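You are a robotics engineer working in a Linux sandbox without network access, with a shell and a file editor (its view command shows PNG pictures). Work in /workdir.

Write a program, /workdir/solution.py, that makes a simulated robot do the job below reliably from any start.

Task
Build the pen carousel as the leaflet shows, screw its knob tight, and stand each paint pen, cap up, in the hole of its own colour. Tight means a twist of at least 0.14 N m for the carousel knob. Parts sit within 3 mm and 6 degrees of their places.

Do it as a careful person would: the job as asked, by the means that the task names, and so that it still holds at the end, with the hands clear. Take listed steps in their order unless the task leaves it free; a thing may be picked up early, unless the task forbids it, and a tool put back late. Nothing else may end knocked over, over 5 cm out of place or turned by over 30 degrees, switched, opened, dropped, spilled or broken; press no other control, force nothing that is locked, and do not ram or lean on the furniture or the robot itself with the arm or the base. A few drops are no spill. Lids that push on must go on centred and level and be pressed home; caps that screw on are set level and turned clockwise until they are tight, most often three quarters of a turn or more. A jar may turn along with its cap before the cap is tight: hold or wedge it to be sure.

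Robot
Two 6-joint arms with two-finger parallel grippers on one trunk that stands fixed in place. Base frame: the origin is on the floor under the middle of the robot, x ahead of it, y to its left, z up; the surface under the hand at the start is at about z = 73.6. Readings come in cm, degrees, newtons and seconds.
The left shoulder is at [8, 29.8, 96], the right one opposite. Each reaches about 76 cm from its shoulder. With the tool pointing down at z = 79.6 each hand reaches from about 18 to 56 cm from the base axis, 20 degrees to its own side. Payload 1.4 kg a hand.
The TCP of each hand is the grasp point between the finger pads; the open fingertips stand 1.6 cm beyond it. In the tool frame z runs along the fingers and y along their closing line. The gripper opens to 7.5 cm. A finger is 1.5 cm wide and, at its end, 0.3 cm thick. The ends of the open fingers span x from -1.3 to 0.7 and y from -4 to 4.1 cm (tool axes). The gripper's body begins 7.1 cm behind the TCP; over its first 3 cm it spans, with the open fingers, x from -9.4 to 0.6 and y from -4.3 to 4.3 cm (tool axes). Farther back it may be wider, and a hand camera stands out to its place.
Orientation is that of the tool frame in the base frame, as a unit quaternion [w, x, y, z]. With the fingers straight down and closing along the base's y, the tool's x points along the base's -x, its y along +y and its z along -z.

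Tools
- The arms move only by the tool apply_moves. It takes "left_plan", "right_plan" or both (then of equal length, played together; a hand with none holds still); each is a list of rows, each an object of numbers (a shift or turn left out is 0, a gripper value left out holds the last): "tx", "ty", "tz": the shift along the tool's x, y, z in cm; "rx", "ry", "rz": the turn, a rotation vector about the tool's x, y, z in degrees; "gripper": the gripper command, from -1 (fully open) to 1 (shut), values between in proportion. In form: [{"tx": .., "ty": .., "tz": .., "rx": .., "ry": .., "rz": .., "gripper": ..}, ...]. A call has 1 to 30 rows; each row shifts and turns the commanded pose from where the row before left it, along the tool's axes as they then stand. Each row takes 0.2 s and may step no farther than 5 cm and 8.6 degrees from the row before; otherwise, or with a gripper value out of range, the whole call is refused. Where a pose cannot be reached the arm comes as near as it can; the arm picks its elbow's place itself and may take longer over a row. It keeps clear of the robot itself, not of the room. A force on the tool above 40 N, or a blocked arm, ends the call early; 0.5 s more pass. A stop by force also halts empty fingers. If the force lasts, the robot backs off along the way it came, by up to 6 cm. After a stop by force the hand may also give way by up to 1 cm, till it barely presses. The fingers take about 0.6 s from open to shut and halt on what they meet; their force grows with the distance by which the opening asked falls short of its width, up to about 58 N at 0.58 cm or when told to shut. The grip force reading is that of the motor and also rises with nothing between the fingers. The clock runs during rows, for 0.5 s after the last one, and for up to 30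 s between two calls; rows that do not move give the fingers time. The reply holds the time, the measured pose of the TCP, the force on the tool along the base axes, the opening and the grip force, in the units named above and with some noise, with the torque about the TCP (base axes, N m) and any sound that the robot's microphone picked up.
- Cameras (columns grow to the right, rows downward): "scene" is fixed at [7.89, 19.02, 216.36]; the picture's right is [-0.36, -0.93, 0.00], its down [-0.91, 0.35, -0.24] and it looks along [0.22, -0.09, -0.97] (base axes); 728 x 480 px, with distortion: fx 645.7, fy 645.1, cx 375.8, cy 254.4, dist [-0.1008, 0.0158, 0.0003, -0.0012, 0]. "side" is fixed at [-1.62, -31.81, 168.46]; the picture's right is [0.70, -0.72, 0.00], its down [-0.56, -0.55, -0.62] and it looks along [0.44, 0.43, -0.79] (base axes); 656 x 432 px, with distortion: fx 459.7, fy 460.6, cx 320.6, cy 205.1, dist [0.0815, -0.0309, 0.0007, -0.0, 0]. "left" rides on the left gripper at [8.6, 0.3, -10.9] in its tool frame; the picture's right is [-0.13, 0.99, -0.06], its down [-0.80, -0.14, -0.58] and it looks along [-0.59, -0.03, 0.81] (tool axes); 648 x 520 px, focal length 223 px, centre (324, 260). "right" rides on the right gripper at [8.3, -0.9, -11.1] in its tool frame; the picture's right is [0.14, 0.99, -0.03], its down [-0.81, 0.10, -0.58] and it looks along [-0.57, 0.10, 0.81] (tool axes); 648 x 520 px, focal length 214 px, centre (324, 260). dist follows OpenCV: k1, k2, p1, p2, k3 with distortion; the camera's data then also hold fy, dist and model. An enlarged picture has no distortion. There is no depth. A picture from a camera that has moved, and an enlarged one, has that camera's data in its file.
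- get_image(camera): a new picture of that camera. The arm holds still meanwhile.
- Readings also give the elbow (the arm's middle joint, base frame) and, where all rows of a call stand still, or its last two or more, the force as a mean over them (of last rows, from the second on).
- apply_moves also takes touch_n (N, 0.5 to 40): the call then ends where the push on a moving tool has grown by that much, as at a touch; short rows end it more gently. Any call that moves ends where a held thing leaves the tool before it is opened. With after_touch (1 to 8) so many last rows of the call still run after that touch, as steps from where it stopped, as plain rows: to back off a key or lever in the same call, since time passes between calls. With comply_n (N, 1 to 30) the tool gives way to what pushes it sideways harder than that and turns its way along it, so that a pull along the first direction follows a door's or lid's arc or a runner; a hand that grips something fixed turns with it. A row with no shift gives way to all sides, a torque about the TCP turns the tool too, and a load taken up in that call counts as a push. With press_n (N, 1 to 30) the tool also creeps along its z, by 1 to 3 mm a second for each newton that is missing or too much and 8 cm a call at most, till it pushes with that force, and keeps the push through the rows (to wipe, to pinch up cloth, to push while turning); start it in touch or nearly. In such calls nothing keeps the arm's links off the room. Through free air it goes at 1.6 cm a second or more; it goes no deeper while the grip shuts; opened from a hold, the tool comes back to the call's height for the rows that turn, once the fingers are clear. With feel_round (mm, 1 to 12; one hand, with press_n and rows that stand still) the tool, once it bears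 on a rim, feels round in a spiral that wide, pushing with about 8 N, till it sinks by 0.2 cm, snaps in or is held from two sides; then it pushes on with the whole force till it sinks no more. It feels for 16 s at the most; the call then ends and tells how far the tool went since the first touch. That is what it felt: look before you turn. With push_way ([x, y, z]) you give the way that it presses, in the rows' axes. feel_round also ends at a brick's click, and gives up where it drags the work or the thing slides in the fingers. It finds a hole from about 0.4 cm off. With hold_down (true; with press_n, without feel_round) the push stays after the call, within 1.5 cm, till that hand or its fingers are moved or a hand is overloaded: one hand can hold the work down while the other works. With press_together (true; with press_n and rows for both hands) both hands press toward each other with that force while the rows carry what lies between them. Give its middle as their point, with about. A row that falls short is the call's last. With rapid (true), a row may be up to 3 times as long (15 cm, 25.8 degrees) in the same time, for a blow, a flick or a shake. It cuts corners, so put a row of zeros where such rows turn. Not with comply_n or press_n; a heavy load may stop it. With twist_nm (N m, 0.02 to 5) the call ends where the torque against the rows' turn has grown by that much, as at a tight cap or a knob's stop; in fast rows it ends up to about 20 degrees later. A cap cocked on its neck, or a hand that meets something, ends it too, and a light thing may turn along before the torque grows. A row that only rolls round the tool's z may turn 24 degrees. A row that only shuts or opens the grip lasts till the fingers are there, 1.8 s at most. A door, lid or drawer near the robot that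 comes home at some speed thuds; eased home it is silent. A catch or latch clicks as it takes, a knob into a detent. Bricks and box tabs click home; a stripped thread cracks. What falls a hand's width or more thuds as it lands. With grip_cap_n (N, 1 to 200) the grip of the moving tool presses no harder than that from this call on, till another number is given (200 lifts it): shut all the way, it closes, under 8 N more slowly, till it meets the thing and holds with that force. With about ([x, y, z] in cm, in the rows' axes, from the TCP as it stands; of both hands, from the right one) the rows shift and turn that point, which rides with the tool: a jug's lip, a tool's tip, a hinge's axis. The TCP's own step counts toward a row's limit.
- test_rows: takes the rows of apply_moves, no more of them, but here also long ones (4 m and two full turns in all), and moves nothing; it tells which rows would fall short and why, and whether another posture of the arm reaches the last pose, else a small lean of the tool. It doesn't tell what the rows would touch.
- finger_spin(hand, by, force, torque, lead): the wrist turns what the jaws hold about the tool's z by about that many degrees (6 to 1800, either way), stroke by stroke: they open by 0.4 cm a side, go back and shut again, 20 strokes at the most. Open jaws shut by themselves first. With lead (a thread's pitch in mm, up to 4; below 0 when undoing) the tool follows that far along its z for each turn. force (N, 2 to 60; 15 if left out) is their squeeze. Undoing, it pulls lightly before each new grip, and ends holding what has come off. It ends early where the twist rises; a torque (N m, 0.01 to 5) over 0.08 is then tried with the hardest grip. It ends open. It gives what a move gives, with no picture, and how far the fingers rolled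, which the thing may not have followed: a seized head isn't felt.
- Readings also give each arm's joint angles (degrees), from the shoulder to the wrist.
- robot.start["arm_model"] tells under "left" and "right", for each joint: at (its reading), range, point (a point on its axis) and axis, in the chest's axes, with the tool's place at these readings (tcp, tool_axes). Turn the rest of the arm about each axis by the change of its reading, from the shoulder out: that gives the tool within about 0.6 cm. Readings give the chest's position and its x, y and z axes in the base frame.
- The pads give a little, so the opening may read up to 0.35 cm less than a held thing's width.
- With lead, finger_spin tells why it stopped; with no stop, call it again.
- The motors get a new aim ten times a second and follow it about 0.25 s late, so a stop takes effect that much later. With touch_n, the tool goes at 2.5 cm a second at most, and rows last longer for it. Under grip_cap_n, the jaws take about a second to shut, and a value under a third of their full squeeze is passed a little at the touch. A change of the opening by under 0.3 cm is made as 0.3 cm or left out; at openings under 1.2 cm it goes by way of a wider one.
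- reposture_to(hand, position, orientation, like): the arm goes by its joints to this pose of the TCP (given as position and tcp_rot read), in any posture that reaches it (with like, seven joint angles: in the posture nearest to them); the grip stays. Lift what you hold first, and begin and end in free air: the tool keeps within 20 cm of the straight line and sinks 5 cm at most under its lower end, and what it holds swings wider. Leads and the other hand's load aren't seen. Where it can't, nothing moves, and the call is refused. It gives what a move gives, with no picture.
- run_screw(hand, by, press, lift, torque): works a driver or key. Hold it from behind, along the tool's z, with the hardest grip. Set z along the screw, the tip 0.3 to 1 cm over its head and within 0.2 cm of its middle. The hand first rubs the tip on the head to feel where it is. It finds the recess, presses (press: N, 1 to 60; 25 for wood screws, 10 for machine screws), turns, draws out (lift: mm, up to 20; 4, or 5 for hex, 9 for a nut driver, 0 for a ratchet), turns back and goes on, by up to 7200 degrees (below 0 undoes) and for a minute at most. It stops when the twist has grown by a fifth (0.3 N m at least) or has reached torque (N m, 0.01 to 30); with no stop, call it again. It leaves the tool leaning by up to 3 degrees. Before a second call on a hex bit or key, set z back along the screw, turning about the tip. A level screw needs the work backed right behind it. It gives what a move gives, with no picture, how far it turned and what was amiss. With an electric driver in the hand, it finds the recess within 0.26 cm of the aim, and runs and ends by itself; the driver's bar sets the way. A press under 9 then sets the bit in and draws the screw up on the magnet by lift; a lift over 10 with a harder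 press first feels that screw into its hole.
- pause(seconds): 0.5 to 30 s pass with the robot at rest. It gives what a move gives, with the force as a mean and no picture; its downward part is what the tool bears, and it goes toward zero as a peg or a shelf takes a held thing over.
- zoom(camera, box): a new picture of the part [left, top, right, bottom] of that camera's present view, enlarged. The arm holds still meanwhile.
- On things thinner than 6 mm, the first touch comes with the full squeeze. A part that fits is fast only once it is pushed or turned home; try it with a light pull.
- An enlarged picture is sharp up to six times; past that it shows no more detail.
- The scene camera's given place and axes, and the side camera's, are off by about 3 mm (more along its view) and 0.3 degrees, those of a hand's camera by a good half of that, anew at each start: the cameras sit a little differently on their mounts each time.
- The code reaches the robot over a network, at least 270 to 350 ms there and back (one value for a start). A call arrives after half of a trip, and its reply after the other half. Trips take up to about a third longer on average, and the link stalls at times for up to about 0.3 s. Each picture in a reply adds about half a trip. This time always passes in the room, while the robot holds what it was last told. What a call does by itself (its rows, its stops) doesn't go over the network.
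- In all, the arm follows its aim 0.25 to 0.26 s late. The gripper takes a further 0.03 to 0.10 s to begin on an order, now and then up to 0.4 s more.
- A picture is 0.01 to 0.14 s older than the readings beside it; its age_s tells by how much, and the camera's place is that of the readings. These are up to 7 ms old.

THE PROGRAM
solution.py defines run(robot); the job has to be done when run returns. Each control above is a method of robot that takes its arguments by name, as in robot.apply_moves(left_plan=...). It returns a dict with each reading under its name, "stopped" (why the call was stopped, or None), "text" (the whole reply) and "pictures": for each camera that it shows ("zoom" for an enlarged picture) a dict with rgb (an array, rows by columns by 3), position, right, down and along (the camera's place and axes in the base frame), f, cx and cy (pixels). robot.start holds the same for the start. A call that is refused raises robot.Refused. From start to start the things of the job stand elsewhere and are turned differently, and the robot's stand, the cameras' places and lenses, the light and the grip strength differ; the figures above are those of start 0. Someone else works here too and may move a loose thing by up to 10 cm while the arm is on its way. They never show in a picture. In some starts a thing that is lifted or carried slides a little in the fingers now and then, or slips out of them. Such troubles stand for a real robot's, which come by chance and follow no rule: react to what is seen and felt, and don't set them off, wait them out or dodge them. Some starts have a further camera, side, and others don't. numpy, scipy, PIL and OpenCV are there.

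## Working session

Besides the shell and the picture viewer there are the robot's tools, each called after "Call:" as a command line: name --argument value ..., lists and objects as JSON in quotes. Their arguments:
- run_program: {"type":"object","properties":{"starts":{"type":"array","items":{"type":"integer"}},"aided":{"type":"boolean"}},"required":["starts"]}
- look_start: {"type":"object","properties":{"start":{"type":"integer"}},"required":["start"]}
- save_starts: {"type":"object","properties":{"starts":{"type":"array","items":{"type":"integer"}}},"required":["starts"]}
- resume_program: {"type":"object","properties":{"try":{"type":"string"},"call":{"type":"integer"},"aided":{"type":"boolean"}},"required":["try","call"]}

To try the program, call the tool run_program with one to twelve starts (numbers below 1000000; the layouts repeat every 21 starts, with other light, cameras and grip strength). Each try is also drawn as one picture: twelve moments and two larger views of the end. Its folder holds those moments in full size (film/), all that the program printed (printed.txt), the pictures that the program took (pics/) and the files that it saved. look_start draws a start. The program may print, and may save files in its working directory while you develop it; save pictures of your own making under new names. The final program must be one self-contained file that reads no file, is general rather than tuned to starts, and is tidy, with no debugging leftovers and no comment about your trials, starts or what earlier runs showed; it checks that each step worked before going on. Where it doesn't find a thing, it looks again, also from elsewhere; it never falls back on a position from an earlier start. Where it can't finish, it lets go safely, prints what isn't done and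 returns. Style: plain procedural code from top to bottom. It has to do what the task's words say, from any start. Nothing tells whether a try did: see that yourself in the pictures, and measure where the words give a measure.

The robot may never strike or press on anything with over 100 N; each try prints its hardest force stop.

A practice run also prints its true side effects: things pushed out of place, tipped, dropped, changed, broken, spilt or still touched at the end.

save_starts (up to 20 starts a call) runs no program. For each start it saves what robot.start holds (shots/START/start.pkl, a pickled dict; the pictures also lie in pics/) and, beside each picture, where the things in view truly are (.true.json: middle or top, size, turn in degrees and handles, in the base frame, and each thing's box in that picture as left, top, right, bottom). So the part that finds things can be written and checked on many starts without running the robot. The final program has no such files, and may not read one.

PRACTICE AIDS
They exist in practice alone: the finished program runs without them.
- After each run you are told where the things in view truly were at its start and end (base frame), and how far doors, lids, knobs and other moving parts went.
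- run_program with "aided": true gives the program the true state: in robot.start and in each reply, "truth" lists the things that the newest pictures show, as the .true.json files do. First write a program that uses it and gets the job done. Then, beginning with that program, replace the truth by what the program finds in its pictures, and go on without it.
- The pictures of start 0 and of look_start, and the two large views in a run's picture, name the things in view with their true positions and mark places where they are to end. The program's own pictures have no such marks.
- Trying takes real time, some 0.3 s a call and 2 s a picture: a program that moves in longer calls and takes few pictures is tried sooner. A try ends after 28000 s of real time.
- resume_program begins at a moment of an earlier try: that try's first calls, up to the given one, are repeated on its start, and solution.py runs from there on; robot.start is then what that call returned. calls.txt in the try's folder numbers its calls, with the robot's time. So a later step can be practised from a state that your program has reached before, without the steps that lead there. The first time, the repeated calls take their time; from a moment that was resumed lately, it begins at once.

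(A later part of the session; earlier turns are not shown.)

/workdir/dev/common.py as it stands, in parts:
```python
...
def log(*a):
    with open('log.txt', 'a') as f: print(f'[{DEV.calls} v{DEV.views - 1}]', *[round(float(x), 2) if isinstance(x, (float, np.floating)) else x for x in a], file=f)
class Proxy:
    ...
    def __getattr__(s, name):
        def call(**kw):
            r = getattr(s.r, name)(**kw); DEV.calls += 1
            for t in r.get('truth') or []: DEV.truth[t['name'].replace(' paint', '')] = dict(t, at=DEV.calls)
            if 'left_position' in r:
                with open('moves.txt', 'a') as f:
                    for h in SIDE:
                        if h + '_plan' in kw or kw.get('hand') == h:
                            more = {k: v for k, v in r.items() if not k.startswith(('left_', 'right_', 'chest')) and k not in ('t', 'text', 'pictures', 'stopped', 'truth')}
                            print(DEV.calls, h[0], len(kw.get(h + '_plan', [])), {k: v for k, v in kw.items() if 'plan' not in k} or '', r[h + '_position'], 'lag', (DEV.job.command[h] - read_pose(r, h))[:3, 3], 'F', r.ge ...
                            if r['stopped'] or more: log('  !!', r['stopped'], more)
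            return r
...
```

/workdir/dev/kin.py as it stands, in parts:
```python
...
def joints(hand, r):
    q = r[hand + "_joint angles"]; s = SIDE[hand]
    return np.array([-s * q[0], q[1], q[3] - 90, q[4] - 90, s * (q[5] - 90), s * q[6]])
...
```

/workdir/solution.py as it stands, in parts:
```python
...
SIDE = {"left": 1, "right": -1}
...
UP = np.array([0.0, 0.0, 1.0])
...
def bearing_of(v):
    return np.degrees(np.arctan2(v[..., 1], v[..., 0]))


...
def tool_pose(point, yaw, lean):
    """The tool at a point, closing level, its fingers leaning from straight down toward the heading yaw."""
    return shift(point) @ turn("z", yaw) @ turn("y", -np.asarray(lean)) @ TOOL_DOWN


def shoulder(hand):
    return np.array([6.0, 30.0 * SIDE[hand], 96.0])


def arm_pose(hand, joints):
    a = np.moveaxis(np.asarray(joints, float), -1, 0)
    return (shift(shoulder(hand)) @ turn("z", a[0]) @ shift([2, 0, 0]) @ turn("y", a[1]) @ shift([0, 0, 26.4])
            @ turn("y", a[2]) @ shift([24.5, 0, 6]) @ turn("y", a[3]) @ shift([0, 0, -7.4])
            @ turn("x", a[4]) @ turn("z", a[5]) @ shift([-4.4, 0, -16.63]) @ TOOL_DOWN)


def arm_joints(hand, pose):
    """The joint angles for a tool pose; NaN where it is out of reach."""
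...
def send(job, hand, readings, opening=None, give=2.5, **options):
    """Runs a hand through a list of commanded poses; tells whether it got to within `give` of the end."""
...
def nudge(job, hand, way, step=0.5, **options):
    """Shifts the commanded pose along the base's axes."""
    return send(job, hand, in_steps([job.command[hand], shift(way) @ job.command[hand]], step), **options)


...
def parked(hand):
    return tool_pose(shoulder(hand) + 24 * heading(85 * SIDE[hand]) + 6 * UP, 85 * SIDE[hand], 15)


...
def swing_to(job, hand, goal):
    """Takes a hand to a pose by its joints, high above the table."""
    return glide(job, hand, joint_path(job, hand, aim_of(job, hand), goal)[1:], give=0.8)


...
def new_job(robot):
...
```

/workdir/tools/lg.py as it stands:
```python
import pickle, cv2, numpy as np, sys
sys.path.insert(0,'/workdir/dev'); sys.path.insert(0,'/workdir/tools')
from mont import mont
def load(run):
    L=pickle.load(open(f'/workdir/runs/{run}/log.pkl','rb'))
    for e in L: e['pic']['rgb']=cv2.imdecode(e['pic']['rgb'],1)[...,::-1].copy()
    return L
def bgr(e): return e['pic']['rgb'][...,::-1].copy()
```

```bash
cd /workdir && cat > tools/lg.sh <<'E'
#!/bin/bash
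# log of a run, tidy
grep -v "!! None" /workdir/runs/$1/log.txt | sed 's/{"\(left\|right\) joints.*//; s/the force on the tool changed.*/FORCE/' | cut -c1-${2:-190}
E
cat > tools/mv.sh <<'E'
#!/bin/bash
sed 's/{"\(left\|right\) joints.*//; s/the force on the tool changed.*/FORCE/' /workdir/runs/$1/moves.txt | awk -v a=$2 -v b=$3 '$1>=a && $1<=b' | cut -c1-200
E
chmod +x tools/lg.sh tools/mv.sh; tools/mv.sh 016_start1 76 104; tools/lg.sh 016_start11
```

```text
76 r 13  [49.08, 1.46, 93.95] lag [0.13 0.08 0.12] F [0.2, -1.7, -0.2] M [-0.01, -0.02, 0.0] gap 2.82 16.1  
78 r 6  [48.91, 1.21, 94.31] lag [ 0.1   0.11 -0.14] F [0.2, 0.1, 0.4] M [-0.01, 0.05, -0.04] gap 2.82 16.4  
80 r 3 {'touch_n': 6} [48.81, 1.06, 92.59] lag [ 0.14  0.06 -0.02] F [1.1, -1.0, -0.1] M [0.0, 0.01, 0.0] gap 2.82 16.2  
82 r 1  [48.81, 1.12, 92.51] lag [0.13 0.11 0.07] F [0.5, -0.7, 0.4] M [0.02, 0.04, 0.01] gap 2.82 16.5  
83 r 1  [48.81, 1.13, 92.53] lag [0.13 0.18 0.11] F [-0.1, -0.5, -0.1] M [0.04, -0.01, 0.0] gap 2.82 16.8  
84 r 1  [48.79, 1.23, 92.52] lag [0.15 0.15 0.17] F [-1.7, 0.0, -0.2] M [0.02, 0.02, -0.01] gap 2.82 16.5  
85 r 5 {'touch_n': 5} [49.01, 1.35, 91.42] lag [-0.09  0.04 -0.33] F [0.4, 0.1, 0.0] M [-0.01, 0.0, -0.01] gap 2.82 16.3  
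86 r 9 {'touch_n': 5} [49.26, 1.47, 89.69] lag [-0.51 -0.16 -1.8 ] F [0.6, 0.8, -0.1] M [-0.02, 0.02, -0.03] gap 2.82 15.8 stopped in row 9 (right hand): FORCE
87 r 25  [49.31, 1.42, 88.73] lag [-0.05  0.05  0.36] F [-0.1, -0.9, 0.5] M [-0.02, 0.03, -0.02] gap 2.82 16.0  
88 r 9 {'touch_n': 5} [49.25, 1.44, 88.06] lag [-0.33 -0.16 -2.17] F [1.2, 1.5, 0.0] M [0.0, 0.01, 0.0] gap 2.82 16.6 stopped in row 7 (right hand): FORCE
89 r 25  [49.23, 1.48, 87.32] lag [ 0.02 -0.04  0.14] F [0.0, 1.1, -1.0] M [0.0, 0.04, 0.0] gap 2.82 16.5  
90 r 9 {'touch_n': 5} [49.2, 1.48, 86.15] lag [-0.29 -0.22 -1.89] F [1.0, 0.6, -1.1] M [-0.01, 0.0, -0.01] gap 2.82 16.9 stopped in row 9 (right hand): FORCE
91 r 25  [49.21, 1.43, 85.76] lag [-0.01  0.05 -0.21] F [0.7, 1.0, 0.0] M [0.04, -0.04, 0.0] gap 2.82 16.1  
92 r 2  [49.19, 1.48, 87.33] lag [ 0.03 -0.01  0.22] F [0.5, 0.1, -1.4] M [-0.01, -0.05, 0.02] gap 2.82 16.3  
93 r 7  [48.66, 0.93, 93.91] lag [0.06 0.3  0.27] F [0.3, 0.4, 0.3] M [0.02, 0.04, -0.02] gap 2.82 16.3  
95 r 3 {'touch_n': 6} [48.63, 1.05, 92.55] lag [ 0.05  0.28 -0.02] F [0.0, -0.2, -0.7] M [-0.01, 0.01, 0.0] gap 2.82 16.1  
97 r 1  [48.6, 1.14, 92.27] lag [0.15 0.42 0.26] F [0.5, 0.1, 0.1] M [-0.01, 0.0, 0.0] gap 2.82 16.6  
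98 r 1  [48.74, 1.43, 92.46] lag [0.13 0.32 0.31] F [-0.8, -1.3, -0.8] M [0.02, 0.0, 0.0] gap 2.82 16.3  
99 r 5 {'touch_n': 5} [48.91, 1.62, 91.53] lag [-0.09  0.11 -0.36] F [0.9, -0.1, -0.3] M [-0.03, 0.04, 0.0] gap 2.82 16.2  
100 r 25  [49.02, 1.54, 90.8] lag [-0.11  0.08  0.13] F [1.1, 0.5, -0.5] M [-0.01, 0.02, 0.0] gap 2.82 16.6  
101 r 5 {'touch_n': 5} [49.18, 1.6, 90.3] lag [-0.46 -0.09 -0.97] F [1.0, 0.7, -0.1] M [-0.01, 0.03, 0.01] gap 2.82 16.5  
102 r 25  [49.25, 1.57, 89.52] lag [-0.07  0.03  0.18] F [0.3, -0.4, -0.2] M [0.03, -0.02, 0.0] gap 2.82 16.3  
103 r 5 {'touch_n': 5} [49.17, 1.61, 88.93] lag [-0.32 -0.15 -0.83] F [1.0, 0.7, -0.8] M [0.03, -0.01, -0.01] gap 2.82 15.7  
104 r 25  [49.17, 1.62, 88.31] lag [ 0.   -0.01  0.02] F [-0.2, 0.2, -1.2] M [0.01, -0.02, 0.0] gap 2.82 16.2  
[66 v37] bundle miss 0.27 963
[66 v37] survey True (array([48.58, -1.96, 74.49, -0.05,  0.35,  6.9 ]), np.float64(1.038), array([13.9, 40.2, 19.8, 40.1]), [])
[66 v37] BRING thrust bearing home_sites
[66 v37]  plan ('left', 50, 0.7, 1.3, 'base', array([48.59, -1.96, 76.15]))
[71 v39]   sighted thrust bearing l [0.67 0.64] moved [ 0.02 -0.   -0.04] [-0.05  0.2   0.  ] truth d[-0.24 -0.11 -0.17] tilt 0
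[77 v40]   grip [0.52 0.39] moved [ 0.02 -0.16 -0.08] [-2.15  2.82 -1.59] gap 2.96 truth d[-0.05 -0.21 -0.28] tilt 1
[79 v41]   grip [0.53 0.55] moved [ 0.06 -0.1  -0.05] [2.26 1.96 1.6 ] gap 2.96 truth d[ 0.04 -0.28 -0.29] tilt 1
[85 v41]   lowered 4 [ 0.2  -0.13  0.13]
[88 v42]   sighted thrust bearing l [0.72] moved [-0.05  0.03 -0.03] [-0.01 -0.38 -0.  ] truth d[-0.36 -0.03 -0.16] tilt 0
[88 v42] done thrust bearing tries 1 cpu 28.91 wall 176.88 MB 259
[88 v42] BRING pen tray home_sites
[88 v42]  plan ('right', 50, 0.1, 3.0, 'base', array([48.6 , -1.95, 77.19]))
[95 v44]   sighted pen tray r [0.79 0.71] moved [ 0.12 -0.01 -0.14] [-0.07 -0.6   0.  ] truth d[-0.24 -0.09 -0.34] tilt 0
[102 v45]   grip [0.69 0.56] moved [-0.11  0.03 -0.03] [1.71 0.1  1.72] gap 2.8 truth d[-0.17 -0.08 -0.12] tilt 1
[104 v46]   grip [0.67 0.71] moved [-0.01 -0.02 -0.01] [-0.06 -0.28  0.02] gap 2.8 truth d[-0.2  -0.02 -0.26] tilt 1
[112 v46]   lowered 4 [-0.    0.    0.01]
[115 v47]   sighted pen tray r [0.7] moved [ 0.07  0.08 -0.15] [ 0.01 -0.36 -0.  ] truth d[-0.22 -0.07 -0.21] tilt 0
[115 v47] done pen tray tries 1 cpu 30.1 wall 234.88 MB 259
[115 v47] BRING short spacer home_sites
[115 v47]  plan None
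[115 v47] BRING orange pen wheel_sites
[115 v47]  plan ('right', 50, 0.0, 1.1, 'colour wheel', array([48.07, 10.87, 74.47]))
[119 v49]   sighted orange pen r [0.63 0.64] moved [ 0.28  0.02 -0.02] [-0.66 -0.01 -0.  ] truth d[-0.18  0.06 -0.17] tilt 0
[124 v50]   sighted colour wheel s [0.75] moved [ 0.02  0.07 -0.29] [ 0. -0. -0.] truth d[-0.13 -0.06 -0.48] tilt 0
[124 v50]   wheel turned -90.0
[127 v51]   grip [0.64 0.65] moved [0.11 0.25 0.12] [-2.69 -1.95 -2.  ] gap 1.22 truth d[-0.34 -0.21 -0.13] tilt 0
[129 v52]   grip [0.54 0.63] moved [-0.1  -0.18  0.16] [0.23 4.15 0.27] gap 1.22 truth d[-0.21 -0.04 -0.08] tilt 1
[129 v52]   sighted colour wheel r [0.72] moved [-0.12  0.06  0.03] [-0.   -0.    0.02] truth d[-0.27 -0.08 -0.17] tilt 0
[138 v52]   STUCK 6 [1.25 2.07 1.75]
[141 v53]   grip [0.7  0.69] moved [-0.17 -0.11 -0.14] [ 2.75 -0.4   2.17] gap 1.22 truth d[-0.25 -0.05 -0.21] tilt 1
[143 v54]   grip [0.55 0.56] moved [ 0.08  0.02 -0.04] [ 0.13 -1.12 -0.67] gap 1.22 truth d[-0.37  0.   -0.28] tilt 1
[143 v54]   sighted colour wheel r [0.71] moved [-0.14  0.09  0.04] [-0.   -0.    0.12] truth d[-0.29 -0.04 -0.15] tilt 0
[154 v54]   STUCK 6 [1.13 1.88 1.69]
[158 v55]   grip [0.6  0.63] moved [-0.27 -0.33  0.11] [-0.17  1.98  0.41] gap 1.22 truth d[-0.38  0.01 -0.23] tilt 2
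[160 v56]   grip [0.56 0.44] moved [ 0.06  0.05 -0.06] [-1.6  -1.18 -1.33] gap 1.22 truth d[-0.41 -0.11 -0.32] tilt 0
[160 v56]   sighted colour wheel r [0.63] moved [-0.13  0.13 -0.02] [ 0.    0.   -0.29] truth d[-0.28 -0.01 -0.21] tilt 0
[166 v56]   lowered 2 [0.18 0.23 0.16]
[169 v57]   sighted orange pen r [0.52] moved [-0.28 -0.02  0.  ] [-0.99 -0.   -0.01] truth d[-0.38  0.04 -0.11] tilt 0
[169 v57] done orange pen tries 1 cpu 33.87 wall 452.86 MB 259
[169 v57]  plan None
[169 v57] BRING yellow pen wheel_sites
[169 v57]  plan ('right', 50, 0.0, 1.2, 'colour wheel', array([48.05, 10.88, 74.47]))
[173 v59]   sighted yellow pen r [0.7  0.66] moved [ 0.25 -0.1  -0.01] [ 0.19  0.26 -0.  ] truth d[-0.24 -0.01 -0.17] tilt 0
[179 v60]   sighted colour wheel s [0.74] moved [-0.    0.02 -0.28] [ 0.    0.   -0.03] truth d[-0.16 -0.02 -0.47] tilt 0
[179 v60]   wheel turned -0.03
[181 v61]   grip [0.78 0.78] moved [ 0.17  0.31 -0.08] [-2.28 -2.39 -1.62] gap 1.2 truth d[-0.29 -0.27 -0.23] tilt 1
[183 v62]   grip [0.76 0.84] moved [-0.11 -0.11  0.11] [0.82 1.22 1.13] gap 1.2 truth d[-0.3  -0.22 -0.07] tilt 2
[183 v62]   sighted colour wheel r [0.67] moved [-0.08  0.01  0.03] [-0.   -0.    0.13] truth d[-0.23 -0.02 -0.16] tilt 0
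[194 v62]   STUCK 6 [2.38 2.16 1.6 ]
[198 v63]   grip [0.75 0.79] moved [-0.57 -0.49 -0.01] [1.71 3.59 1.18] gap 1.2 truth d[-0.34 -0.04 -0.18] tilt 5
[200 v64]   grip [0.53 0.57] moved [ 0.05  0.07 -0.1 ] [ 2.02 -1.34  2.56] gap 1.2 truth d[-0.28 -0.14 -0.28] tilt 1
[200 v64]   sighted colour wheel r [0.67] moved [-0.15  0.08  0.05] [-0.   -0.    0.08] truth d[-0.3   0.04 -0.14] tilt 0
[205 v64]   lowered 2 [0.19 0.26 0.08]
[208 v65]   sighted yellow pen r [0.64] moved [-0.22  0.12 -0.13] [-0.01  0.08 -0.01] truth d[-0.11  0.09 -0.26] tilt 0
[208 v65] done yellow pen tries 1 cpu 37.29 wall 635.27 MB 259
[208 v65]  plan ('right', 35, 0.9, 0.7, 'base', array([48.61, -1.95, 79.47]))
[212 v67]   sighted short spacer r [0.71 0.74] moved [ 0.3   0.02 -0.25] [-0.82  0.06 -0.01] truth d[-0.09 -0.05 -0.25] tilt 0
[219 v68]   grip [0.77 0.86] moved [-0.14  0.02  0.04] [0.33 1.47 1.12] gap 1.96 truth d[-0.19 -0.14 -0.11] tilt 1
[221 v69]   grip [0.85 0.87] moved [ 0.08  0.06 -0.04] [ 1.08 -0.02  1.74] gap 1.96 truth d[-0.18  0.01 -0.16] tilt 1
[229 v69]   lowered 4 [0.12 0.07 0.06]
[232 v70]   sighted short spacer r [0.83] moved [ 0.02  0.03 -0.12] [-0.37 -0.83  0.  ] truth d[-0.26 -0.03 -0.21] tilt 0
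[232 v70] BRING orange pen rack_sites
[232 v70]  plan ('right', 50, 0.0, 3.0, 'rack', array([ 57.89, -33.97,  74.84]))
[236 v72]   sighted orange pen r [0.72 0.7 ] moved [-0.42 -0.37  0.04] [ 0.96 -0.27 -0.  ] truth d[-0.53 -0.34 -0.06] tilt 0
[245 v73]   grip [0.77 0.8 ] moved [ 0.52  0.03 -0.17] [ 2.02 -3.46  1.9 ] gap 1.2 truth d[-0.43  0.12 -0.16] tilt 1
[247 v74]   grip [0.61 0.73] moved [ 0.45  0.04 -0.47] [ 0.51 -4.3   1.81] gap 1.2 truth d[-0.48  0.04 -0.67] tilt 2
[254 v74]   lowered 4 [ 0.42 -0.02  0.06]
[257 v75]   sighted orange pen r [0.59] moved [-0.2  -0.06  0.37] [-3.38  0.64  0.01] truth d[-0.56 -0.02  0.22] tilt 0
[257 v75] done orange pen tries 1 cpu 39.07 wall 756.53 MB 259
[257 v75] BRING yellow pen rack_sites
[257 v75]  plan ('right', 50, 0.0, 3.0, 'rack', array([ 57.27, -28.82,  74.84]))
[261 v77]   sighted yellow pen r [0.7  0.76] moved [-0.42 -0.15  0.05] [-1.03  0.1  -0.01] truth d[-0.42 -0.17 -0.08] tilt 0
[268 v78]   grip [0.8  0.81] moved [ 0.07  0.14 -0.01] [ 0.41 -0.8   0.76] gap 1.2 truth d[-0.34  0.01 -0.16] tilt 2
[270 v79]   grip [0.25 0.  ] moved [-0.13 -0.04 -0.09] [-0.69  1.26 -2.16] gap 1.2 truth d[-0.23  0.09 -0.32] tilt 2
[276 v79]   lowered 2 [ 0.18 -0.05  0.08]
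[279 v80]   sighted yellow pen r [0.46] moved [ 0.14 -0.12  0.01] [ 0.43  0.74 -0.  ] truth d[-0.25 -0.13 -0.15] tilt 0
[279 v80] done yellow pen tries 1 cpu 39.63 wall 805.55 MB 259
[279 v80] done short spacer tries 1 cpu 39.63 wall 805.55 MB 259
[279 v80] BRING colour wheel home_sites
[279 v80]  plan ('left', 35, 0.0, 3.0, 'base', array([48.62, -1.95, 81.13]))
[286 v82]   sighted colour wheel l [0.74 0.77] moved [-0.29 -0.25  0.1 ] [ 0.17 -0.1  -1.15] truth d[-0.24 -0.09 -0.1 ] tilt 0
[293 v83]   grip [0.75 0.75] moved [-0.03 -0.09  0.15] [ 0.1  -1.19  0.07] gap 2.84 truth d[-0.17 -0.    0.09] tilt 0
[295 v84]   grip [0.75 0.75] moved [-0.   -0.01  0.  ] [ 0.02 -0.02  0.02] gap 2.84 truth d[-0.07 -0.05  0.01] tilt 0
[303 v84]   lowered 4 [0.1  0.   0.06]
[306 v85]   sighted colour wheel l [0.77] moved [ 0.1  -0.02  0.07] [ 0.25 -0.04 -0.03] truth d[-0.17 -0.07 -0.04] tilt 0
[306 v85] done colour wheel tries 1 cpu 40.94 wall 859.08 MB 259
[306 v85] BRING long spacer home_sites
[306 v85]  plan ('right', 35, 0.0, 3.0, 'base', array([48.64, -1.95, 84.04]))
[314 v87]   sighted long spacer r [0.81 0.81] moved [ 0.02  0.02 -0.06] [ 0.74 -0.74  0.  ] truth d[-0.3  -0.03 -0.23] tilt 0
[322 v88]   grip [0.84 0.85] moved [0.1  0.16 0.22] [-0.46  1.38  0.13] gap 1.98 truth d[-0.26  0.02 -0.13] tilt 1
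[324 v89]   grip [0.79 0.41] moved [ 0.07  0.05 -0.04] [-1.14  0.24 -1.61] gap 1.98 truth d[-0.14  0.03 -0.22] tilt 0
[329 v89]   lowered 3 [ 0.12  0.06 -0.07]
[332 v90]   sighted long spacer r [0.72] moved [ 0.13  0.08 -0.2 ] [-1.25  0.74 -0.02] truth d[-0.12 -0.07 -0.21] tilt 0
[332 v90] done long spacer tries 1 cpu 42.05 wall 903.93 MB 259
[332 v90] BRING nib dish home_sites
[332 v90]  plan ('left', 35, 0.0, 3.0, 'base', array([48.65, -1.94, 86.74]))
[339 v92]   sighted nib dish l [0.85 0.87] moved [ 0.13  0.01 -0.03] [-0.47  0.09  0.  ] truth d[-0.23 -0.06 -0.1 ] tilt 0
[346 v93]   grip [0.86 0.84] moved [-0.14  0.13 -0.06] [1.09 0.43 2.01] gap 5.4 truth d[-0.19 -0.1  -0.19] tilt 1
[348 v94]   grip [0.84 0.83] moved [ 0.02 -0.02 -0.01] [ 1.   -0.05  1.44] gap 5.4 truth d[-0.16 -0.06 -0.27] tilt 1
[354 v94]   lowered 2 [0.05 0.   0.07]
[357 v95]   sighted nib dish l [0.85] moved [ 0.03  0.02 -0.17] [-0.16 -0.21 -0.01] truth d[-0.21 -0.02 -0.2 ] tilt 0
[357 v95] done nib dish tries 1 cpu 42.93 wall 944.29 MB 259
[357 v95] BRING brass collar home_sites
[357 v95]  plan ('left', 35, 0.6, 1.1, 'base', array([48.66, -1.94, 88.4 ]))
[361 v97]   sighted brass collar l [0.76 0.76] moved [ 0.23  0.08 -0.08] [-0.9  -0.97  0.02] truth d[-0.07 -0.02 -0.19] tilt 0
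[368 v98]   grip [0.71 0.8 ] moved [-0.19  0.12  0.08] [1.64 2.98 1.64] gap 1.76 truth d[-0.28 -0.16 -0.18] tilt 2
[370 v99]   grip [0.74 0.74] moved [ 0.11 -0.09 -0.05] [-0.9  -0.87 -1.86] gap 1.76 truth d[-0.19 -0.18 -0.24] tilt 0
[375 v99]   !! stopped in row 3 (left hand): FORCE
[376 v99]   lowered 4 [0.19 0.01 0.19]
[379 v100]   sighted brass collar l [0.75] moved [ 0.05 -0.02 -0.19] [-1.34 -2.09 -0.02] truth d[-0.18 -0.06 -0.17] tilt 0
[379 v100] done brass collar tries 1 cpu 43.78 wall 1005.49 MB 259
[379 v100] BRING knob home_sites
[379 v100]  plan ('right', 35, 0.0, 3.0, 'base', array([48.68, -1.94, 90.47]))
[385 v102]   sighted knob r [0.53 0.56] moved [ 0.1  -0.04 -0.11] [ 0.46  0.4  -0.01] 
[392 v103]   grip [0.57 0.3 ] moved [ 0.01  0.11 -0.14] [-0.1   0.29  0.42] gap 2.98 
[394 v104]   grip [0.54 0.24] moved [ 0.04  0.03 -0.02] [-1.19 -0.06 -1.91] gap 2.98 
[400 v104]   lowered 2 [-0.02 -0.06 -0.  ]
[406 v105]   sighted knob r [0.6] moved [-0.12  0.19 -0.46] [-0.08 -0.33  0.  ] 
[406 v105] done knob tries 1 cpu 44.51 wall 1082.29 MB 259
[406 v105]   NO TRAVEL
[406 v105] tightened False 0
[406 v105]   NO TRAVEL
[406 v105] tightened False 0
[406 v105]   NO TRAVEL
[406 v105] tightened False 0
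[406 v105] END the knob is not tight and the pens are not in place
[406 v105]   NO TRAVEL
```

```bash
cd /workdir && tools/mv.sh 016_start11 127 166; tools/mv.sh 016_start11 392 410
```

```text
128 r 4 {'touch_n': 6} [44.49, 17.84, 90.52] lag [-0.02 -0.22 -1.13] F [1.0, 1.1, 1.0] M [-0.04, 0.06, -0.01] gap 1.22 17.1  
130 r 1  [44.45, 17.82, 89.69] lag [-0.05 -0.25 -0.77] F [0.1, -1.2, -0.8] M [0.02, -0.02, -0.02] gap 1.22 16.9  
131 r 1  [44.37, 17.65, 89.16] lag [-0.07 -0.14 -0.6 ] F [-0.8, -0.3, -0.5] M [-0.01, 0.05, -0.01] gap 1.22 16.4  
132 r 1  [44.31, 17.76, 89.24] lag [ 0.01 -0.15 -0.61] F [-1.9, -2.4, -0.6] M [0.04, -0.03, -0.01] gap 1.22 16.9  
133 r 5 {'touch_n': 5} [44.65, 18.07, 88.83] lag [-0.33 -0.44 -1.8 ] F [-0.4, -0.3, 1.5] M [-0.04, 0.05, -0.03] gap 1.22 16.9  
134 r 25  [44.73, 18.22, 88.94] lag [-0.08 -0.15 -0.71] F [0.0, 0.2, -0.7] M [0.06, -0.01, 0.01] gap 1.22 16.9  
135 r 5 {'touch_n': 5} [44.78, 18.35, 88.74] lag [-0.56 -0.76 -2.11] F [0.2, 1.1, 1.9] M [-0.03, -0.01, -0.04] gap 1.22 17.1  
136 r 25  [44.79, 18.6, 88.78] lag [-0.01 -0.25 -0.64] F [1.4, -0.1, 0.3] M [0.01, -0.01, 0.0] gap 1.22 17.2  
137 r 6 {'touch_n': 5} [44.54, 18.3, 88.66] lag [-0.48 -0.93 -2.12] F [0.3, 0.2, 1.8] M [-0.04, 0.01, -0.02] gap 1.22 17.4  
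138 r 25  [44.45, 18.58, 88.74] lag [ 0.09 -0.28 -0.68] F [0.0, -0.2, 0.4] M [-0.01, 0.02, -0.02] gap 1.22 17.6  
139 r 1  [44.34, 18.52, 89.99] lag [ 0.21 -0.23  0.06] F [-0.5, 0.2, -1.1] M [0.01, 0.0, 0.01] gap 1.22 17.2  
140 r 5  [43.92, 17.26, 92.61] lag [ 0.09 -0.18 -0.18] F [0.9, 1.8, 1.1] M [0.0, 0.04, -0.01] gap 1.22 16.6  
142 r 4 {'touch_n': 6} [44.32, 17.48, 90.24] lag [ 0.01 -0.27 -0.98] F [0.1, 1.0, -0.1] M [-0.04, 0.0, -0.01] gap 1.22 17.3  
144 r 1  [44.12, 17.33, 89.59] lag [ 0.07 -0.31 -0.75] F [0.9, 1.3, 0.4] M [-0.04, 0.01, 0.0] gap 1.22 17.3  
145 r 1  [44.08, 17.13, 89.13] lag [ 0.04 -0.26 -0.5 ] F [0.3, 1.7, -0.6] M [-0.01, -0.01, 0.0] gap 1.22 16.8  
146 r 1  [44.0, 17.2, 89.13] lag [ 0.11 -0.31 -0.34] F [-0.4, -1.3, 0.1] M [0.0, -0.03, 0.01] gap 1.22 16.5  
147 r 1  [44.02, 17.1, 89.1] lag [ 0.08 -0.19 -0.16] F [0.8, 0.4, -1.0] M [-0.03, 0.0, -0.02] gap 1.22 17.1  
148 r 1  [44.1, 17.21, 89.43] lag [ 0.01 -0.21 -0.3 ] F [0.4, 0.1, -1.3] M [0.0, -0.03, 0.0] gap 1.22 16.9  
149 r 5 {'touch_n': 5} [44.09, 17.29, 88.56] lag [-0.04 -0.29 -1.03] F [-0.3, 1.0, 0.0] M [-0.01, 0.03, 0.02] gap 1.22 17.4  
150 r 25  [44.23, 17.6, 88.75] lag [-0.14 -0.31 -0.79] F [-0.6, -0.2, 0.6] M [0.03, -0.04, -0.01] gap 1.22 17.3  
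151 r 4 {'touch_n': 5} [44.34, 17.8, 88.63] lag [-0.58 -0.84 -2.14] F [0.2, 0.7, 0.2] M [0.03, 0.02, 0.04] gap 1.22 17.6  
152 r 25  [44.35, 18.07, 88.66] lag [-0.01 -0.27 -0.63] F [-0.2, -0.7, -1.4] M [-0.01, 0.02, -0.02] gap 1.22 16.9  
153 r 5 {'touch_n': 5} [44.11, 17.75, 88.53] lag [-0.4  -0.81 -1.97] F [-0.7, -0.7, 2.9] M [-0.07, 0.04, -0.01] gap 1.22 17.2  
154 r 25  [44.03, 18.06, 88.73] lag [ 0.08 -0.31 -0.8 ] F [-0.5, -0.5, 0.2] M [0.02, 0.02, 0.0] gap 1.22 16.9  
155 r 1  [43.96, 17.96, 89.9] lag [ 0.16 -0.22  0.02] F [-0.4, -0.8, -0.5] M [0.05, 0.01, 0.01] gap 1.22 17.0  
156 r 6  [44.23, 17.59, 93.54] lag [ 0.19 -0.25 -0.88] F [-1.5, -2.5, -1.0] M [-0.01, -0.01, 0.0] gap 1.22 17.1  
157 r 5  [44.67, 17.2, 92.73] lag [-0.12  0.03 -0.07] F [0.0, 0.1, 0.4] M [-0.03, 0.01, -0.04] gap 1.22 16.8  
159 r 4 {'touch_n': 6} [44.63, 17.27, 89.38] lag [-0.12  0.01 -0.19] F [0.3, -0.2, -0.1] M [-0.02, 0.01, -0.04] gap 1.22 17.1  
161 r 1  [44.38, 17.29, 89.09] lag [-0.13  0.04 -0.02] F [0.2, 1.0, 0.7] M [-0.04, 0.03, 0.03] gap 1.22 17.1  
162 r 1  [44.33, 17.29, 89.03] lag [-0.23  0.15  0.15] F [-1.0, -1.3, 0.0] M [0.01, 0.0, 0.03] gap 1.22 17.4  
163 r 1  [44.16, 17.42, 89.02] lag [-0.17  0.16  0.32] F [-1.6, -1.5, -1.2] M [0.03, -0.03, 0.01] gap 1.22 17.0  
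164 r 1  [44.16, 17.49, 89.22] lag [-0.15  0.14  0.29] F [-0.7, -0.2, -0.9] M [0.01, 0.0, 0.0] gap 1.22 17.2  
165 r 5 {'touch_n': 5} [44.26, 17.66, 88.54] lag [-0.26 -0.04 -0.63] F [0.3, -1.0, 1.7] M [-0.03, 0.03, 0.01] gap 1.22 16.4  
166 r 25  [44.43, 17.56, 87.39] lag [-0.17  0.1   0.55] F [-1.0, -0.5, 0.0] M [0.0, -0.02, 0.01] gap 1.22 17.5  
393 r 3 {'touch_n': 6} [48.43, -2.14, 93.25] lag [ 0.31 -0.37 -0.21] F [0.5, 0.0, 0.3] M [-0.01, 0.03, 0.01] gap 2.98 16.8  
395 r 1  [48.56, -2.32, 92.9] lag [ 0.41 -0.53 -0.01] F [0.0, 0.2, -0.1] M [0.01, 0.02, -0.03] gap 2.98 16.4  
396 r 1  [48.79, -2.7, 92.9] lag [ 0.36 -0.44  0.12] F [0.3, -0.9, 1.1] M [0.0, 0.03, 0.02] gap 2.98 17.0  
397 r 1  [48.75, -2.73, 92.9] lag [ 0.38 -0.39  0.24] F [-0.9, 0.4, -0.4] M [-0.01, -0.04, 0.03] gap 2.98 16.7  
398 r 1  [48.75, -2.65, 92.99] lag [ 0.39 -0.42  0.28] F [-0.8, -0.8, 0.4] M [0.04, 0.01, 0.0] gap 2.98 16.8  
399 r 2 {'touch_n': 5} [48.79, -2.63, 92.84] lag [ 0.34 -0.42 -0.06] F [0.5, 0.3, -0.6] M [0.0, -0.02, 0.02] gap 2.98 16.9  
400 r 1 {'touch_n': 5} [48.71, -2.67, 92.5] lag [ 0.38 -0.37 -0.06] F [-0.6, 0.2, -1.2] M [0.01, 0.0, 0.01] gap 2.98 16.6  
401 r 4  [48.82, -2.52, 91.91] lag [ 0.27 -0.52 -0.37] F [-0.8, 0.0, 2.7] M [-0.01, -0.02, 0.04] gap 2.96 17.1  
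402 r 16  [48.82, -1.99, 92.32] lag [-0.21 -0.65 -0.34] F [0.2, -1.0, 0.0] M [-0.03, -0.02, 0.02] gap 2.96 16.1  
403 r 1  [48.79, -2.01, 92.37] lag [-0.18 -0.63 -0.04] F [-1.0, -1.5, -0.9] M [0.01, -0.05, 0.02] gap 2.96 16.0  
404 r 2  [48.64, -2.19, 92.11] lag [-0.03 -0.45  0.22] F [1.52, 0.82, 0.29] M [0.0, -0.03, -0.02] gap 3.86 0.0  
405 r 1  [48.64, -2.19, 92.11] lag [-0.03 -0.45  0.22] F [0.43, 0.18, -0.15] M [-0.01, -0.02, -0.01] gap 3.86 0.1  
```

```bash
cd /workdir && cat tools/off.py; cat tools/sv.py; tools/mv.sh 016_start11 76 88
```

```text
import sys,glob,time,pickle; sys.path.insert(0,'/workdir/tools')
import numpy as np
from lg import load,mont
np.set_printoptions(precision=2, suppress=True, linewidth=200)
for _f in sorted(glob.glob('/workdir/src/[0-8]*.py')): exec(compile(open(_f).read(),_f,'exec'))
from scipy.spatial.transform import Rotation
def rpose(h,r):
    q=r[h+'_tcp_rot'];P=shift(r[h+'_position']);P[:3,:3]=Rotation.from_quat(list(q[1:])+[q[0]]).as_matrix();return P
def survey_data(i,calibrated=True):
    L=load(f'S{i}');job=SimpleNamespace(mount={'scene':camera_pose(L[0]['pic'])},z=75.,scale=1.)
    for h in SIDE:
        M=[inv(rpose(h,e['read']))@camera_pose(e['pic']) for e in L if e['cam']==h and e['tag']=='cal']
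        job.mount[h]=M[0]@to_pose(np.mean([to_six(inv(M[0])@m) for m in M],0))
    V=[];last={'left':75,'right':-75};play={}
    for e in L[1:]:
        c=e['pic'];v=SimpleNamespace(camera=e['cam'],rgb=c['rgb'],pose=camera_pose(c),f=c['f'],centre=np.array([c['cx'],c['cy']])-.5,tag=e['tag'],hands=[])
        if v.camera in SIDE:
            h=v.camera;v.joints=arm_joints(h,v.pose@inv(job.mount[h]))
            if e['tag']=='cal': play[h]=np.sign(v.joints[0]-last[h]);last[h]=v.joints[0]
            v.play=play[h]
        V.append(v)
    T={t['name']:t for t in L[0]['truth']}
    if calibrated:
        u=pickle.load(open(f'/workdir/runs/S{i}/cal.pkl','rb'))
        for v,p in zip(V,view_poses(job,V,u)):
            v.pose=p
            if v.camera in SIDE: v.hands=[(p@inv(job.mount[v.camera]),7.5)]
        job.errors=dict(zip(SIDE,u[:-6].reshape(2,-1)))
    return job,V,T
def views_of(run):
    V=[]
    with open(f'/workdir/runs/{run}/views.pkl','rb') as f:
        try:
            for _ in range(100000):
                d=pickle.load(f);d['rgb']=cv2.imdecode(d['rgb'],1)[...,::-1].copy();V.append(SimpleNamespace(**d))
        except EOFError: pass
    return V
def B(v): return v.rgb[...,::-1].copy()
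def rectify(v,P,a,b,ra,rb,k=40,off=(0,0,0),gamma=0.6):
    A,Bb=np.meshgrid(np.arange(ra[0],ra[1],1/k),np.arange(rb[0],rb[1],1/k))
    pts=np.zeros(A.shape+(3,))+off;pts[...,a]=A;pts[...,b]=Bb
    im=np.uint8(255*(sample(B(v),project(v,apply(P,pts)))/255.)**gamma)
    for x in range(ra[0],ra[1]):
        cv2.putText(im,str(x),(int((x-ra[0])*k),10),0,.4,(0,0,255),1)
        for y in range(rb[0],rb[1]): cv2.circle(im,(int((x-ra[0])*k),int((y-rb[0])*k)),3 if x==y==0 else 1,(0,0,255),-1)
    for y in range(rb[0],rb[1]): cv2.putText(im,str(y),(0,int((y-rb[0])*k)+4),0,.4,(0,0,255),1)
    return im
def draw(v,shape,pose,scale=1.,im=None,off=0,col=(0,0,255),screens=()):
    im=B(v) if im is None else im
    p,n=outline(shape,sized(pose,scale),v,screens)
    for u in project(v,apply(sized(pose,scale),p))+off: cv2.circle(im,(int(u[0]*16),int(u[1]*16)),18,col,-1,cv2.LINE_AA,4)
    return im
def tri(obs):
    A=np.zeros((3,3));b=np.zeros(3)
    for v,u in obs:
        w=rays(v,u);M=np.eye(3)-np.outer(w,w);A+=M;b+=M@v.pose[:3,3]
    p=np.linalg.solve(A,b);return p,np.array([norm(project(v,p)-u) for v,u in obs])
def in_tool(view, tool):
    w = SimpleNamespace(**vars(view)); w.pose = inv(tool) @ view.pose; w.hands = [(inv(tool) @ t, g) for t, g in view.hands]; return w
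from off import *
V=views_of(sys.argv[1]);I=[]
for a in sys.argv[4:]:
    I+=list(range(int(a.split('-')[0]),int(a.split('-')[-1])+1))
ims=[]
for i in I:
    im=B(V[i]);im=np.ascontiguousarray(im[::-1,::-1]) if V[i].camera in SIDE else im
    cv2.putText(im,f'{i} {V[i].camera[0]}',(5,40),0,1.3,(0,0,255),3);ims.append(cv2.resize(im,(648,520)))
mont(ims,'../v/a.png',int(sys.argv[2]),float(sys.argv[3]))
76 l 12  [47.89, -1.96, 94.96] lag [ 0.33 -0.01  0.  ] F [-1.1, 0.2, -0.5] M [0.03, -0.01, -0.03] gap 2.96 16.1  
78 l 3 {'touch_n': 6} [48.09, -1.56, 93.26] lag [ 0.24 -0.05  0.16] F [0.3, -0.3, -0.9] M [0.01, 0.05, -0.01] gap 2.96 15.6  
80 l 1  [48.17, -1.44, 93.28] lag [ 0.3  -0.15  0.28] F [-1.0, 0.8, -0.5] M [0.02, 0.01, 0.03] gap 2.96 15.6  
81 l 1  [48.26, -1.51, 93.49] lag [ 0.31 -0.15  0.22] F [-0.2, 0.8, -1.5] M [0.01, 0.02, -0.01] gap 2.96 16.1  
82 l 5 {'touch_n': 5} [48.32, -1.58, 92.1] lag [ 0.22 -0.09  0.01] F [0.8, -0.2, 0.5] M [-0.02, 0.04, -0.02] gap 2.96 16.2  
83 l 9 {'touch_n': 5} [48.43, -1.71, 89.03] lag [ 0.05  0.05 -0.12] F [0.7, -0.6, -0.2] M [0.01, 0.03, 0.0] gap 2.96 16.8  
84 l 13 {'touch_n': 5} [48.34, -1.81, 84.42] lag [-0.01  0.21 -0.31] F [0.7, 0.2, 0.1] M [0.0, -0.01, 0.01] gap 2.96 16.9  
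85 l 6 {'touch_n': 5} [48.29, -1.88, 82.31] lag [-0.11  0.32 -0.43] F [0.7, -1.2, 0.4] M [0.01, 0.05, -0.01] gap 2.96 16.6  
86 l 2  [48.27, -1.78, 82.23] lag [-0.09  0.22 -0.35] F [0.42, 0.0, 0.42] M [-0.01, 0.01, -0.02] gap 3.86 0.1  
87 l 3  [48.13, -1.61, 86.63] lag [0.05 0.09 0.25] F [-0.4, 0.1, -0.2] M [0.0, 0.0, 0.01] gap 3.86 0.1  
```

```bash
cd /workdir && ls runs | head -40 | tr '\n' ' '; ls runs/015* ; for r in runs/01[2-5]*; do echo $r; [ -f $r/moves.txt ] && tail -22 $r/moves.txt | cut -c1-170; done | head -80
```

```text
002_start0 003_start0 004_start0 005_start0 005_start1 005_start5 006_start21 006_start22 006_start23 006_start24 006_start25 006_start26 006_start27 006_start28 006_start29 006_start30 006_start31 006_start32 007_start33 007_start34 007_start35 007_start36 007_start37 007_start38 007_start39 007_start40 008_start0 008_start1 008_start5 009_start0 010_start0 011_start0 012_start0 013_start0 014_start0 015_start0 015_start1 015_start5 016_start0 016_start1 runs/015_start0:
body.pkl
calls.txt
film
film.png
hang.txt
pics
printed.txt
solution.py

runs/015_start1:
body.pkl
calls.txt
film
film.png
hang.txt
pics
printed.txt
solution.py

runs/015_start5:
body.pkl
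calls.txt
film
film.png
hang.txt
pics
printed.txt
solution.py
runs/012_start0
289 l 1  [33.16, 6.5, 76.09] F [-2.3, 4.6, 11.7] M [-0.1, 0.15, -0.08] gap 3.41 0.0  
290 l 3 {'grip_cap_n': 20} [33.48, 5.84, 76.07] F [-2.57, 2.51, 8.44] M [-0.03, 0.01, -0.04] gap 0.0 45.0  
291 l 10  [33.1, 6.26, 94.6] F [-1.2, 0.7, 0.1] M [-0.03, -0.03, -0.02] gap 0.0 44.1  
293 l 3  [37.62, 11.56, 97.07] F [-1.0, 0.8, -0.4] M [0.02, -0.02, 0.02] gap 0.0 44.9  
294 l 4  [37.73, 11.7, 85.69] F [1.1, 0.3, 0.9] M [0.0, 0.03, -0.03] gap 0.0 44.8  
296 l 3  [37.5, 11.79, 81.9] F [-9.4, 3.3, 13.6] M [0.12, -0.39, 0.16] gap 3.38 0.1  
298 l 6  [37.07, 11.95, 81.84] F [0.3, 0.1, 0.2] M [0.02, 0.0, -0.01] gap 3.41 0.0 stopped in row 5 (left hand): the force on the tool passed its limit at 48 N (the readi
299 l 1  [37.25, 11.79, 81.34] F [-3.2, 1.1, 4.3] M [0.03, -0.1, 0.01] gap 3.38 0.0  {'stops so far': '1, the hardest at 48 N'}
300 l 1  [37.27, 11.81, 81.31] F [-4.4, 2.3, 7.0] M [0.05, -0.16, 0.09] gap 3.38 0.1  {'stops so far': '1, the hardest at 48 N'}
301 l 1  [37.29, 11.84, 81.25] F [-5.9, 1.7, 10.8] M [0.1, -0.3, 0.11] gap 3.38 0.1  {'stops so far': '1, the hardest at 48 N'}
302 l 1  [37.3, 11.84, 81.22] F [-7.5, 2.0, 12.6] M [0.08, -0.35, 0.11] gap 3.38 0.0  {'stops so far': '1, the hardest at 48 N'}
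303 l 1  [37.31, 11.83, 81.21] F [-7.4, 2.7, 14.5] M [0.11, -0.48, 0.16] gap 3.38 0.0  {'stops so far': '1, the hardest at 48 N'}
304 l 3 {'grip_cap_n': 20} [37.09, 12.07, 79.26] F [-4.21, 1.54, 7.33] M [-0.05, -0.05, 0.0] gap 0.08 0.1  {'stops so far': '1, the hardest at 48 N'}
305 l 9  [36.94, 11.92, 96.03] F [0.0, -0.1, -0.5] M [0.01, 0.0, 0.04] gap 0.1 0.0  {'stops so far': '1, the hardest at 48 N'}
306 l 4  [46.0, 10.98, 99.13] F [-2.4, 1.3, -1.9] M [-0.02, -0.03, -0.04] gap 0.1 0.1  {'stops so far': '1, the hardest at 48 N'}
308 l 3  [45.53, 11.12, 97.01] F [1.1, -0.8, 0.2] M [-0.04, 0.01, -0.06] gap 0.1 0.1  {'stops so far': '1, the hardest at 48 N'}
309 l 1  [45.24, 11.25, 96.94] F [0.4, -0.8, 0.4] M [0.0, 0.01, -0.02] gap 0.1 0.1  {'stops so far': '1, the hardest at 48 N'}
310 l 1  [45.21, 11.2, 96.93] F [1.3, -0.2, 0.4] M [-0.02, 0.03, -0.01] gap 0.1 0.1  {'stops so far': '1, the hardest at 48 N'}
311 l 1  [45.22, 11.13, 96.93] F [-0.2, 0.6, 0.4] M [0.02, -0.01, 0.02] gap 0.1 0.0  {'stops so far': '1, the hardest at 48 N'}
314 l 8 {'touch_n': 6} [45.15, 11.2, 94.75] F [1.9, -1.6, 0.9] M [-0.01, -0.01, 0.01] gap 0.1 0.0  {'stops so far': '1, the hardest at 48 N'}
316 l 3  [45.14, 11.16, 94.73] F [0.06, 0.28, 0.4] M [0.03, 0.04, 0.0] gap 2.81 0.1  {'stops so far': '1, the hardest at 48 N'}
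317 l 3  [44.93, 11.22, 98.41] F [-1.3, 1.6, -0.3] M [0.03, 0.03, -0.01] gap 2.81 0.0  {'stops so far': '1, the hardest at 48 N'}
runs/013_start0
388 l 3  [46.06, 10.59, 90.99] F [0.28, -0.23, 0.24] M [0.03, 0.02, 0.01] gap 2.86 17.4  
389 l 5  [46.14, 10.9, 90.83] F [1.6, -0.6, 1.8] M [-0.13, 0.11, 0.03] gap 2.86 17.7  
390 l 5  [46.26, 10.98, 90.78] F [-0.5, 1.1, 0.8] M [-0.18, 0.08, 0.0] gap 2.86 17.3  
391 l 5  [46.52, 11.13, 90.91] F [0.5, 0.0, 1.0] M [-0.07, 0.28, 0.0] gap 2.86 17.5  
392 l 5  [46.82, 11.14, 91.06] F [-2.1, 0.1, -1.6] M [-0.06, -0.03, 0.04] gap 2.86 17.2  
394 l 3  [46.81, 11.11, 91.23] F [-1.0, -0.02, -0.11] M [-0.05, 0.0, -0.02] gap 4.16 0.1  
395 l 20  [46.23, 10.58, 90.95] F [1.8, -1.4, 0.2] M [0.01, 0.04, 0.02] gap 4.16 0.0  
396 l 3  [46.12, 10.61, 90.91] F [-0.79, 0.49, -0.22] M [-0.01, -0.08, -0.01] gap 2.86 17.4  
397 l 5  [46.21, 10.89, 90.74] F [0.0, 0.4, 0.8] M [-0.08, 0.06, 0.07] gap 2.86 17.3  
398 l 5  [46.35, 11.0, 90.75] F [0.8, -0.8, 0.1] M [-0.09, 0.18, 0.06] gap 2.86 17.2  
399 l 5  [46.57, 11.09, 90.8] F [-1.2, 0.0, -0.1] M [-0.11, 0.02, 0.07] gap 2.86 17.6  
400 l 5  [46.84, 11.07, 91.01] F [-0.8, 0.4, 0.0] M [-0.12, 0.08, 0.03] gap 2.86 17.9  
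402 l 3  [46.9, 11.26, 90.97] F [0.14, -0.11, -0.28] M [-0.04, 0.01, -0.02] gap 4.16 0.0  
403 l 20  [46.1, 10.56, 91.02] F [-1.8, 1.4, -0.7] M [-0.04, -0.01, -0.02] gap 4.16 0.1  
404 l 3  [46.09, 10.59, 90.92] F [-0.24, 0.24, -0.16] M [0.01, 0.01, 0.01] gap 2.86 17.7  
405 l 5  [46.11, 10.81, 90.81] F [0.5, -0.5, 1.4] M [-0.24, 0.06, -0.03] gap 2.86 17.6  
406 l 5  [46.22, 10.99, 90.76] F [0.1, -0.1, 1.1] M [-0.06, 0.12, 0.0] gap 2.86 17.3  
407 l 5  [46.49, 11.14, 90.87] F [0.3, -0.1, -0.4] M [-0.21, 0.24, 0.02] gap 2.86 17.7  
408 l 5  [46.8, 11.12, 91.04] F [-0.4, 0.0, 0.0] M [0.01, 0.35, 0.05] gap 2.86 18.2  
410 l 3  [46.81, 11.17, 91.07] F [-0.53, -0.03, -0.47] M [-0.04, 0.04, 0.04] gap 4.16 0.2  
411 l 20  [46.19, 10.47, 91.08] F [-0.4, 1.2, -0.4] M [-0.02, -0.02, -0.03] gap 4.16 0.0  
412 l 3  [46.12, 10.59, 90.9] F [-0.17, 0.08, 0.0] M [-0.06, -0.05, 0.0] gap 2.86 17.6  
runs/014_start0
590 l 5 {'touch_n': 4} [44.87, 5.64, 94.19] F [0.2, -0.1, 0.3] M [-0.03, 0.04, 0.0] gap 1.14 23.2  
591 l 12 {'touch_n': 4} [44.79, 5.61, 90.51] F [0.2, 0.5, -0.3] M [0.01, 0.05, -0.01] gap 1.14 23.4  
593 l 3  [44.79, 5.65, 90.49] F [0.33, -0.1, 0.26] M [0.02, 0.01, 0.0] gap 1.95 0.0  
594 l 3  [44.93, 5.68, 95.03] F [0.0, 0.2, -0.9] M [0.0, -0.03, 0.02] gap 1.95 0.1  
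596 l 15  [61.0, 40.88, 98.49] F [-3.3, 0.1, -1.6] M [0.0, -0.03, 0.05] gap 1.95 0.2  
598 l 4  [61.01, 40.95, 91.8] F [0.6, -0.2, -0.2] M [-0.02, 0.02, 0.0] gap 2.76 0.1  
600 l 4  [60.92, 40.79, 87.94] F [-0.1, -0.1, 0.6] M [-0.01, 0.0, -0.02] gap 2.76 0.1  
601 l 1  [60.91, 40.9, 87.49] F [-0.1, -0.7, 0.5] M [0.01, 0.0, -0.03] gap 2.76 0.0  
602 l 3 {'grip_cap_n': 20} [60.93, 40.9, 87.33] F [0.02, 0.1, 0.55] M [0.0, 0.03, 0.02] gap 1.14 21.7  
603 l 6  [60.71, 40.75, 90.43] F [0.1, -0.7, -0.3] M [0.02, -0.02, 0.01] gap 1.14 21.5  
604 l 4  [60.75, 40.75, 102.57] F [-1.6, -0.4, -0.9] M [-0.01, 0.0, 0.01] gap 1.14 21.8  
605 l 14  [47.98, 5.64, 104.86] F [-2.2, 1.3, -1.5] M [-0.03, 0.0, 0.01] gap 1.14 21.5  
608 l 6  [47.42, 5.82, 95.33] F [-1.1, 0.2, 0.0] M [-0.01, 0.01, 0.02] gap 1.14 21.3  
609 l 1  [47.58, 5.79, 94.77] F [-0.4, 0.1, -0.4] M [0.05, 0.02, 0.0] gap 1.14 21.7  
610 l 1  [47.87, 5.68, 95.24] F [-0.7, 0.5, -0.2] M [0.01, 0.0, 0.01] gap 1.14 21.5  
611 l 1  [47.88, 5.67, 95.21] F [-0.6, -0.2, -0.3] M [0.02, -0.01, -0.03] gap 1.14 21.6  
612 l 1  [47.68, 5.74, 94.8] F [-2.6, 0.8, -1.1] M [-0.01, -0.01, -0.01] gap 1.14 20.9  
613 l 1  [47.85, 5.86, 95.0] F [-0.5, -0.5, -1.1] M [-0.02, 0.0, 0.01] gap 1.14 21.6  
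616 l 5 {'touch_n': 4} [47.91, 5.77, 93.96] F [0.3, -0.2, 0.1] M [-0.01, 0.03, 0.04] gap 1.14 21.5  
617 l 12 {'touch_n': 4} [47.84, 5.63, 90.38] F [1.3, -0.2, -0.1] M [0.02, 0.01, -0.01] gap 1.14 21.5  
619 l 3  [47.89, 5.72, 90.36] F [-0.53, 0.28, 0.15] M [0.02, -0.04, -0.02] gap 2.05 0.2  
620 l 3  [47.88, 5.74, 94.83] F [1.0, -0.1, -0.1] M [-0.01, -0.02, 0.0] gap 2.05 0.0  
runs/015_start0
runs/015_start1
runs/015_start5
```

```bash
cd /workdir && sed -n 125,135p runs/016_start11/calls.txt | cut -c1-400; ls dev
```

```text
125 251.6 s apply_moves
126 253.9 s apply_moves
127 254.2 s zoom
128 256.8 s apply_moves
129 257.1 s zoom
130 258.4 s apply_moves
131 259.4 s apply_moves
132 260.4 s apply_moves
133 262.2 s apply_moves
134 268.1 s apply_moves
135 269.9 s apply_moves
aid.py
common.py
e1.py
e2.py
e3.py
e4.py
e5.py
e6.py
e7.py
e8.py
e9.py
kin.py
```

```bash
cd /workdir && sed -i "s/and k not in ('t', 'text', 'pictures', 'stopped', 'truth')}/and k not in ('t', 'text', 'pictures', 'stopped', 'truth') and 'joints allow' not in k}/" dev/common.py && cat > dev/f1.py <<'E'

def run(robot):
    job = new_job(robot); R = []
    def rec(h, tag):
        R.append((h, tag, arm_joints(h, job.command[h]), job.joints[h].copy(), job.reply['t'], job.reply[h + '_force'], job.reply[h + '_wrist_torque']))
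    for h in SIDE: swing_to(job, h, parked(h))
    for h, s in SIDE.items():
        for point, lean in (([46, -5 * s, 103], 50), ([36, 25 * s, 100], 20)):
            P = tool_pose(point, bearing_of(np.array(point) - shoulder(h)), lean)
            swing_to(job, h, P); rec(h, 'arrive')
            for k in range(2): send(job, h, [job.command[h]] * 3); rec(h, 'wait')
            for d, o in ((-1, {}), (1, {}), (-1, dict(touch_n=6)), (1, dict(touch_n=6))):
                for k in range(3): nudge(job, h, d * UP, 0.5, **o); rec(h, f'z{d}{"t" * len(o)}')
                send(job, h, [job.command[h]] * 5); rec(h, 'wait')
            if lean == 20: continue
            q0 = arm_joints(h, job.command[h])
            for a in [.5, 1, 1.5, 2, 1.7, 1.4, 1.1, .8, .5, 0, -1, -.7, -.4, -.1, .2, .5, 1]:
                send(job, h, [arm_pose(h, q0 + a * np.array([1, 1, -1, 2, 2, 2]))]); rec(h, 'joint')
        swing_to(job, h, parked(h))
    pickle.dump(R, open('fr.pkl', 'wb'))
E
cat tools/mk.sh; tools/mk.sh dev/f1.py; tail -3 solution.py
```

```text
#!/bin/sh
cd /workdir; cat src/[0-8]*.py dev/common.py "$@" > solution.py; python3 -m py_compile solution.py
                send(job, h, [arm_pose(h, q0 + a * np.array([1, 1, -1, 2, 2, 2]))]); rec(h, 'joint')
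        swing_to(job, h, parked(h))
    pickle.dump(R, open('fr.pkl', 'wb'))
```

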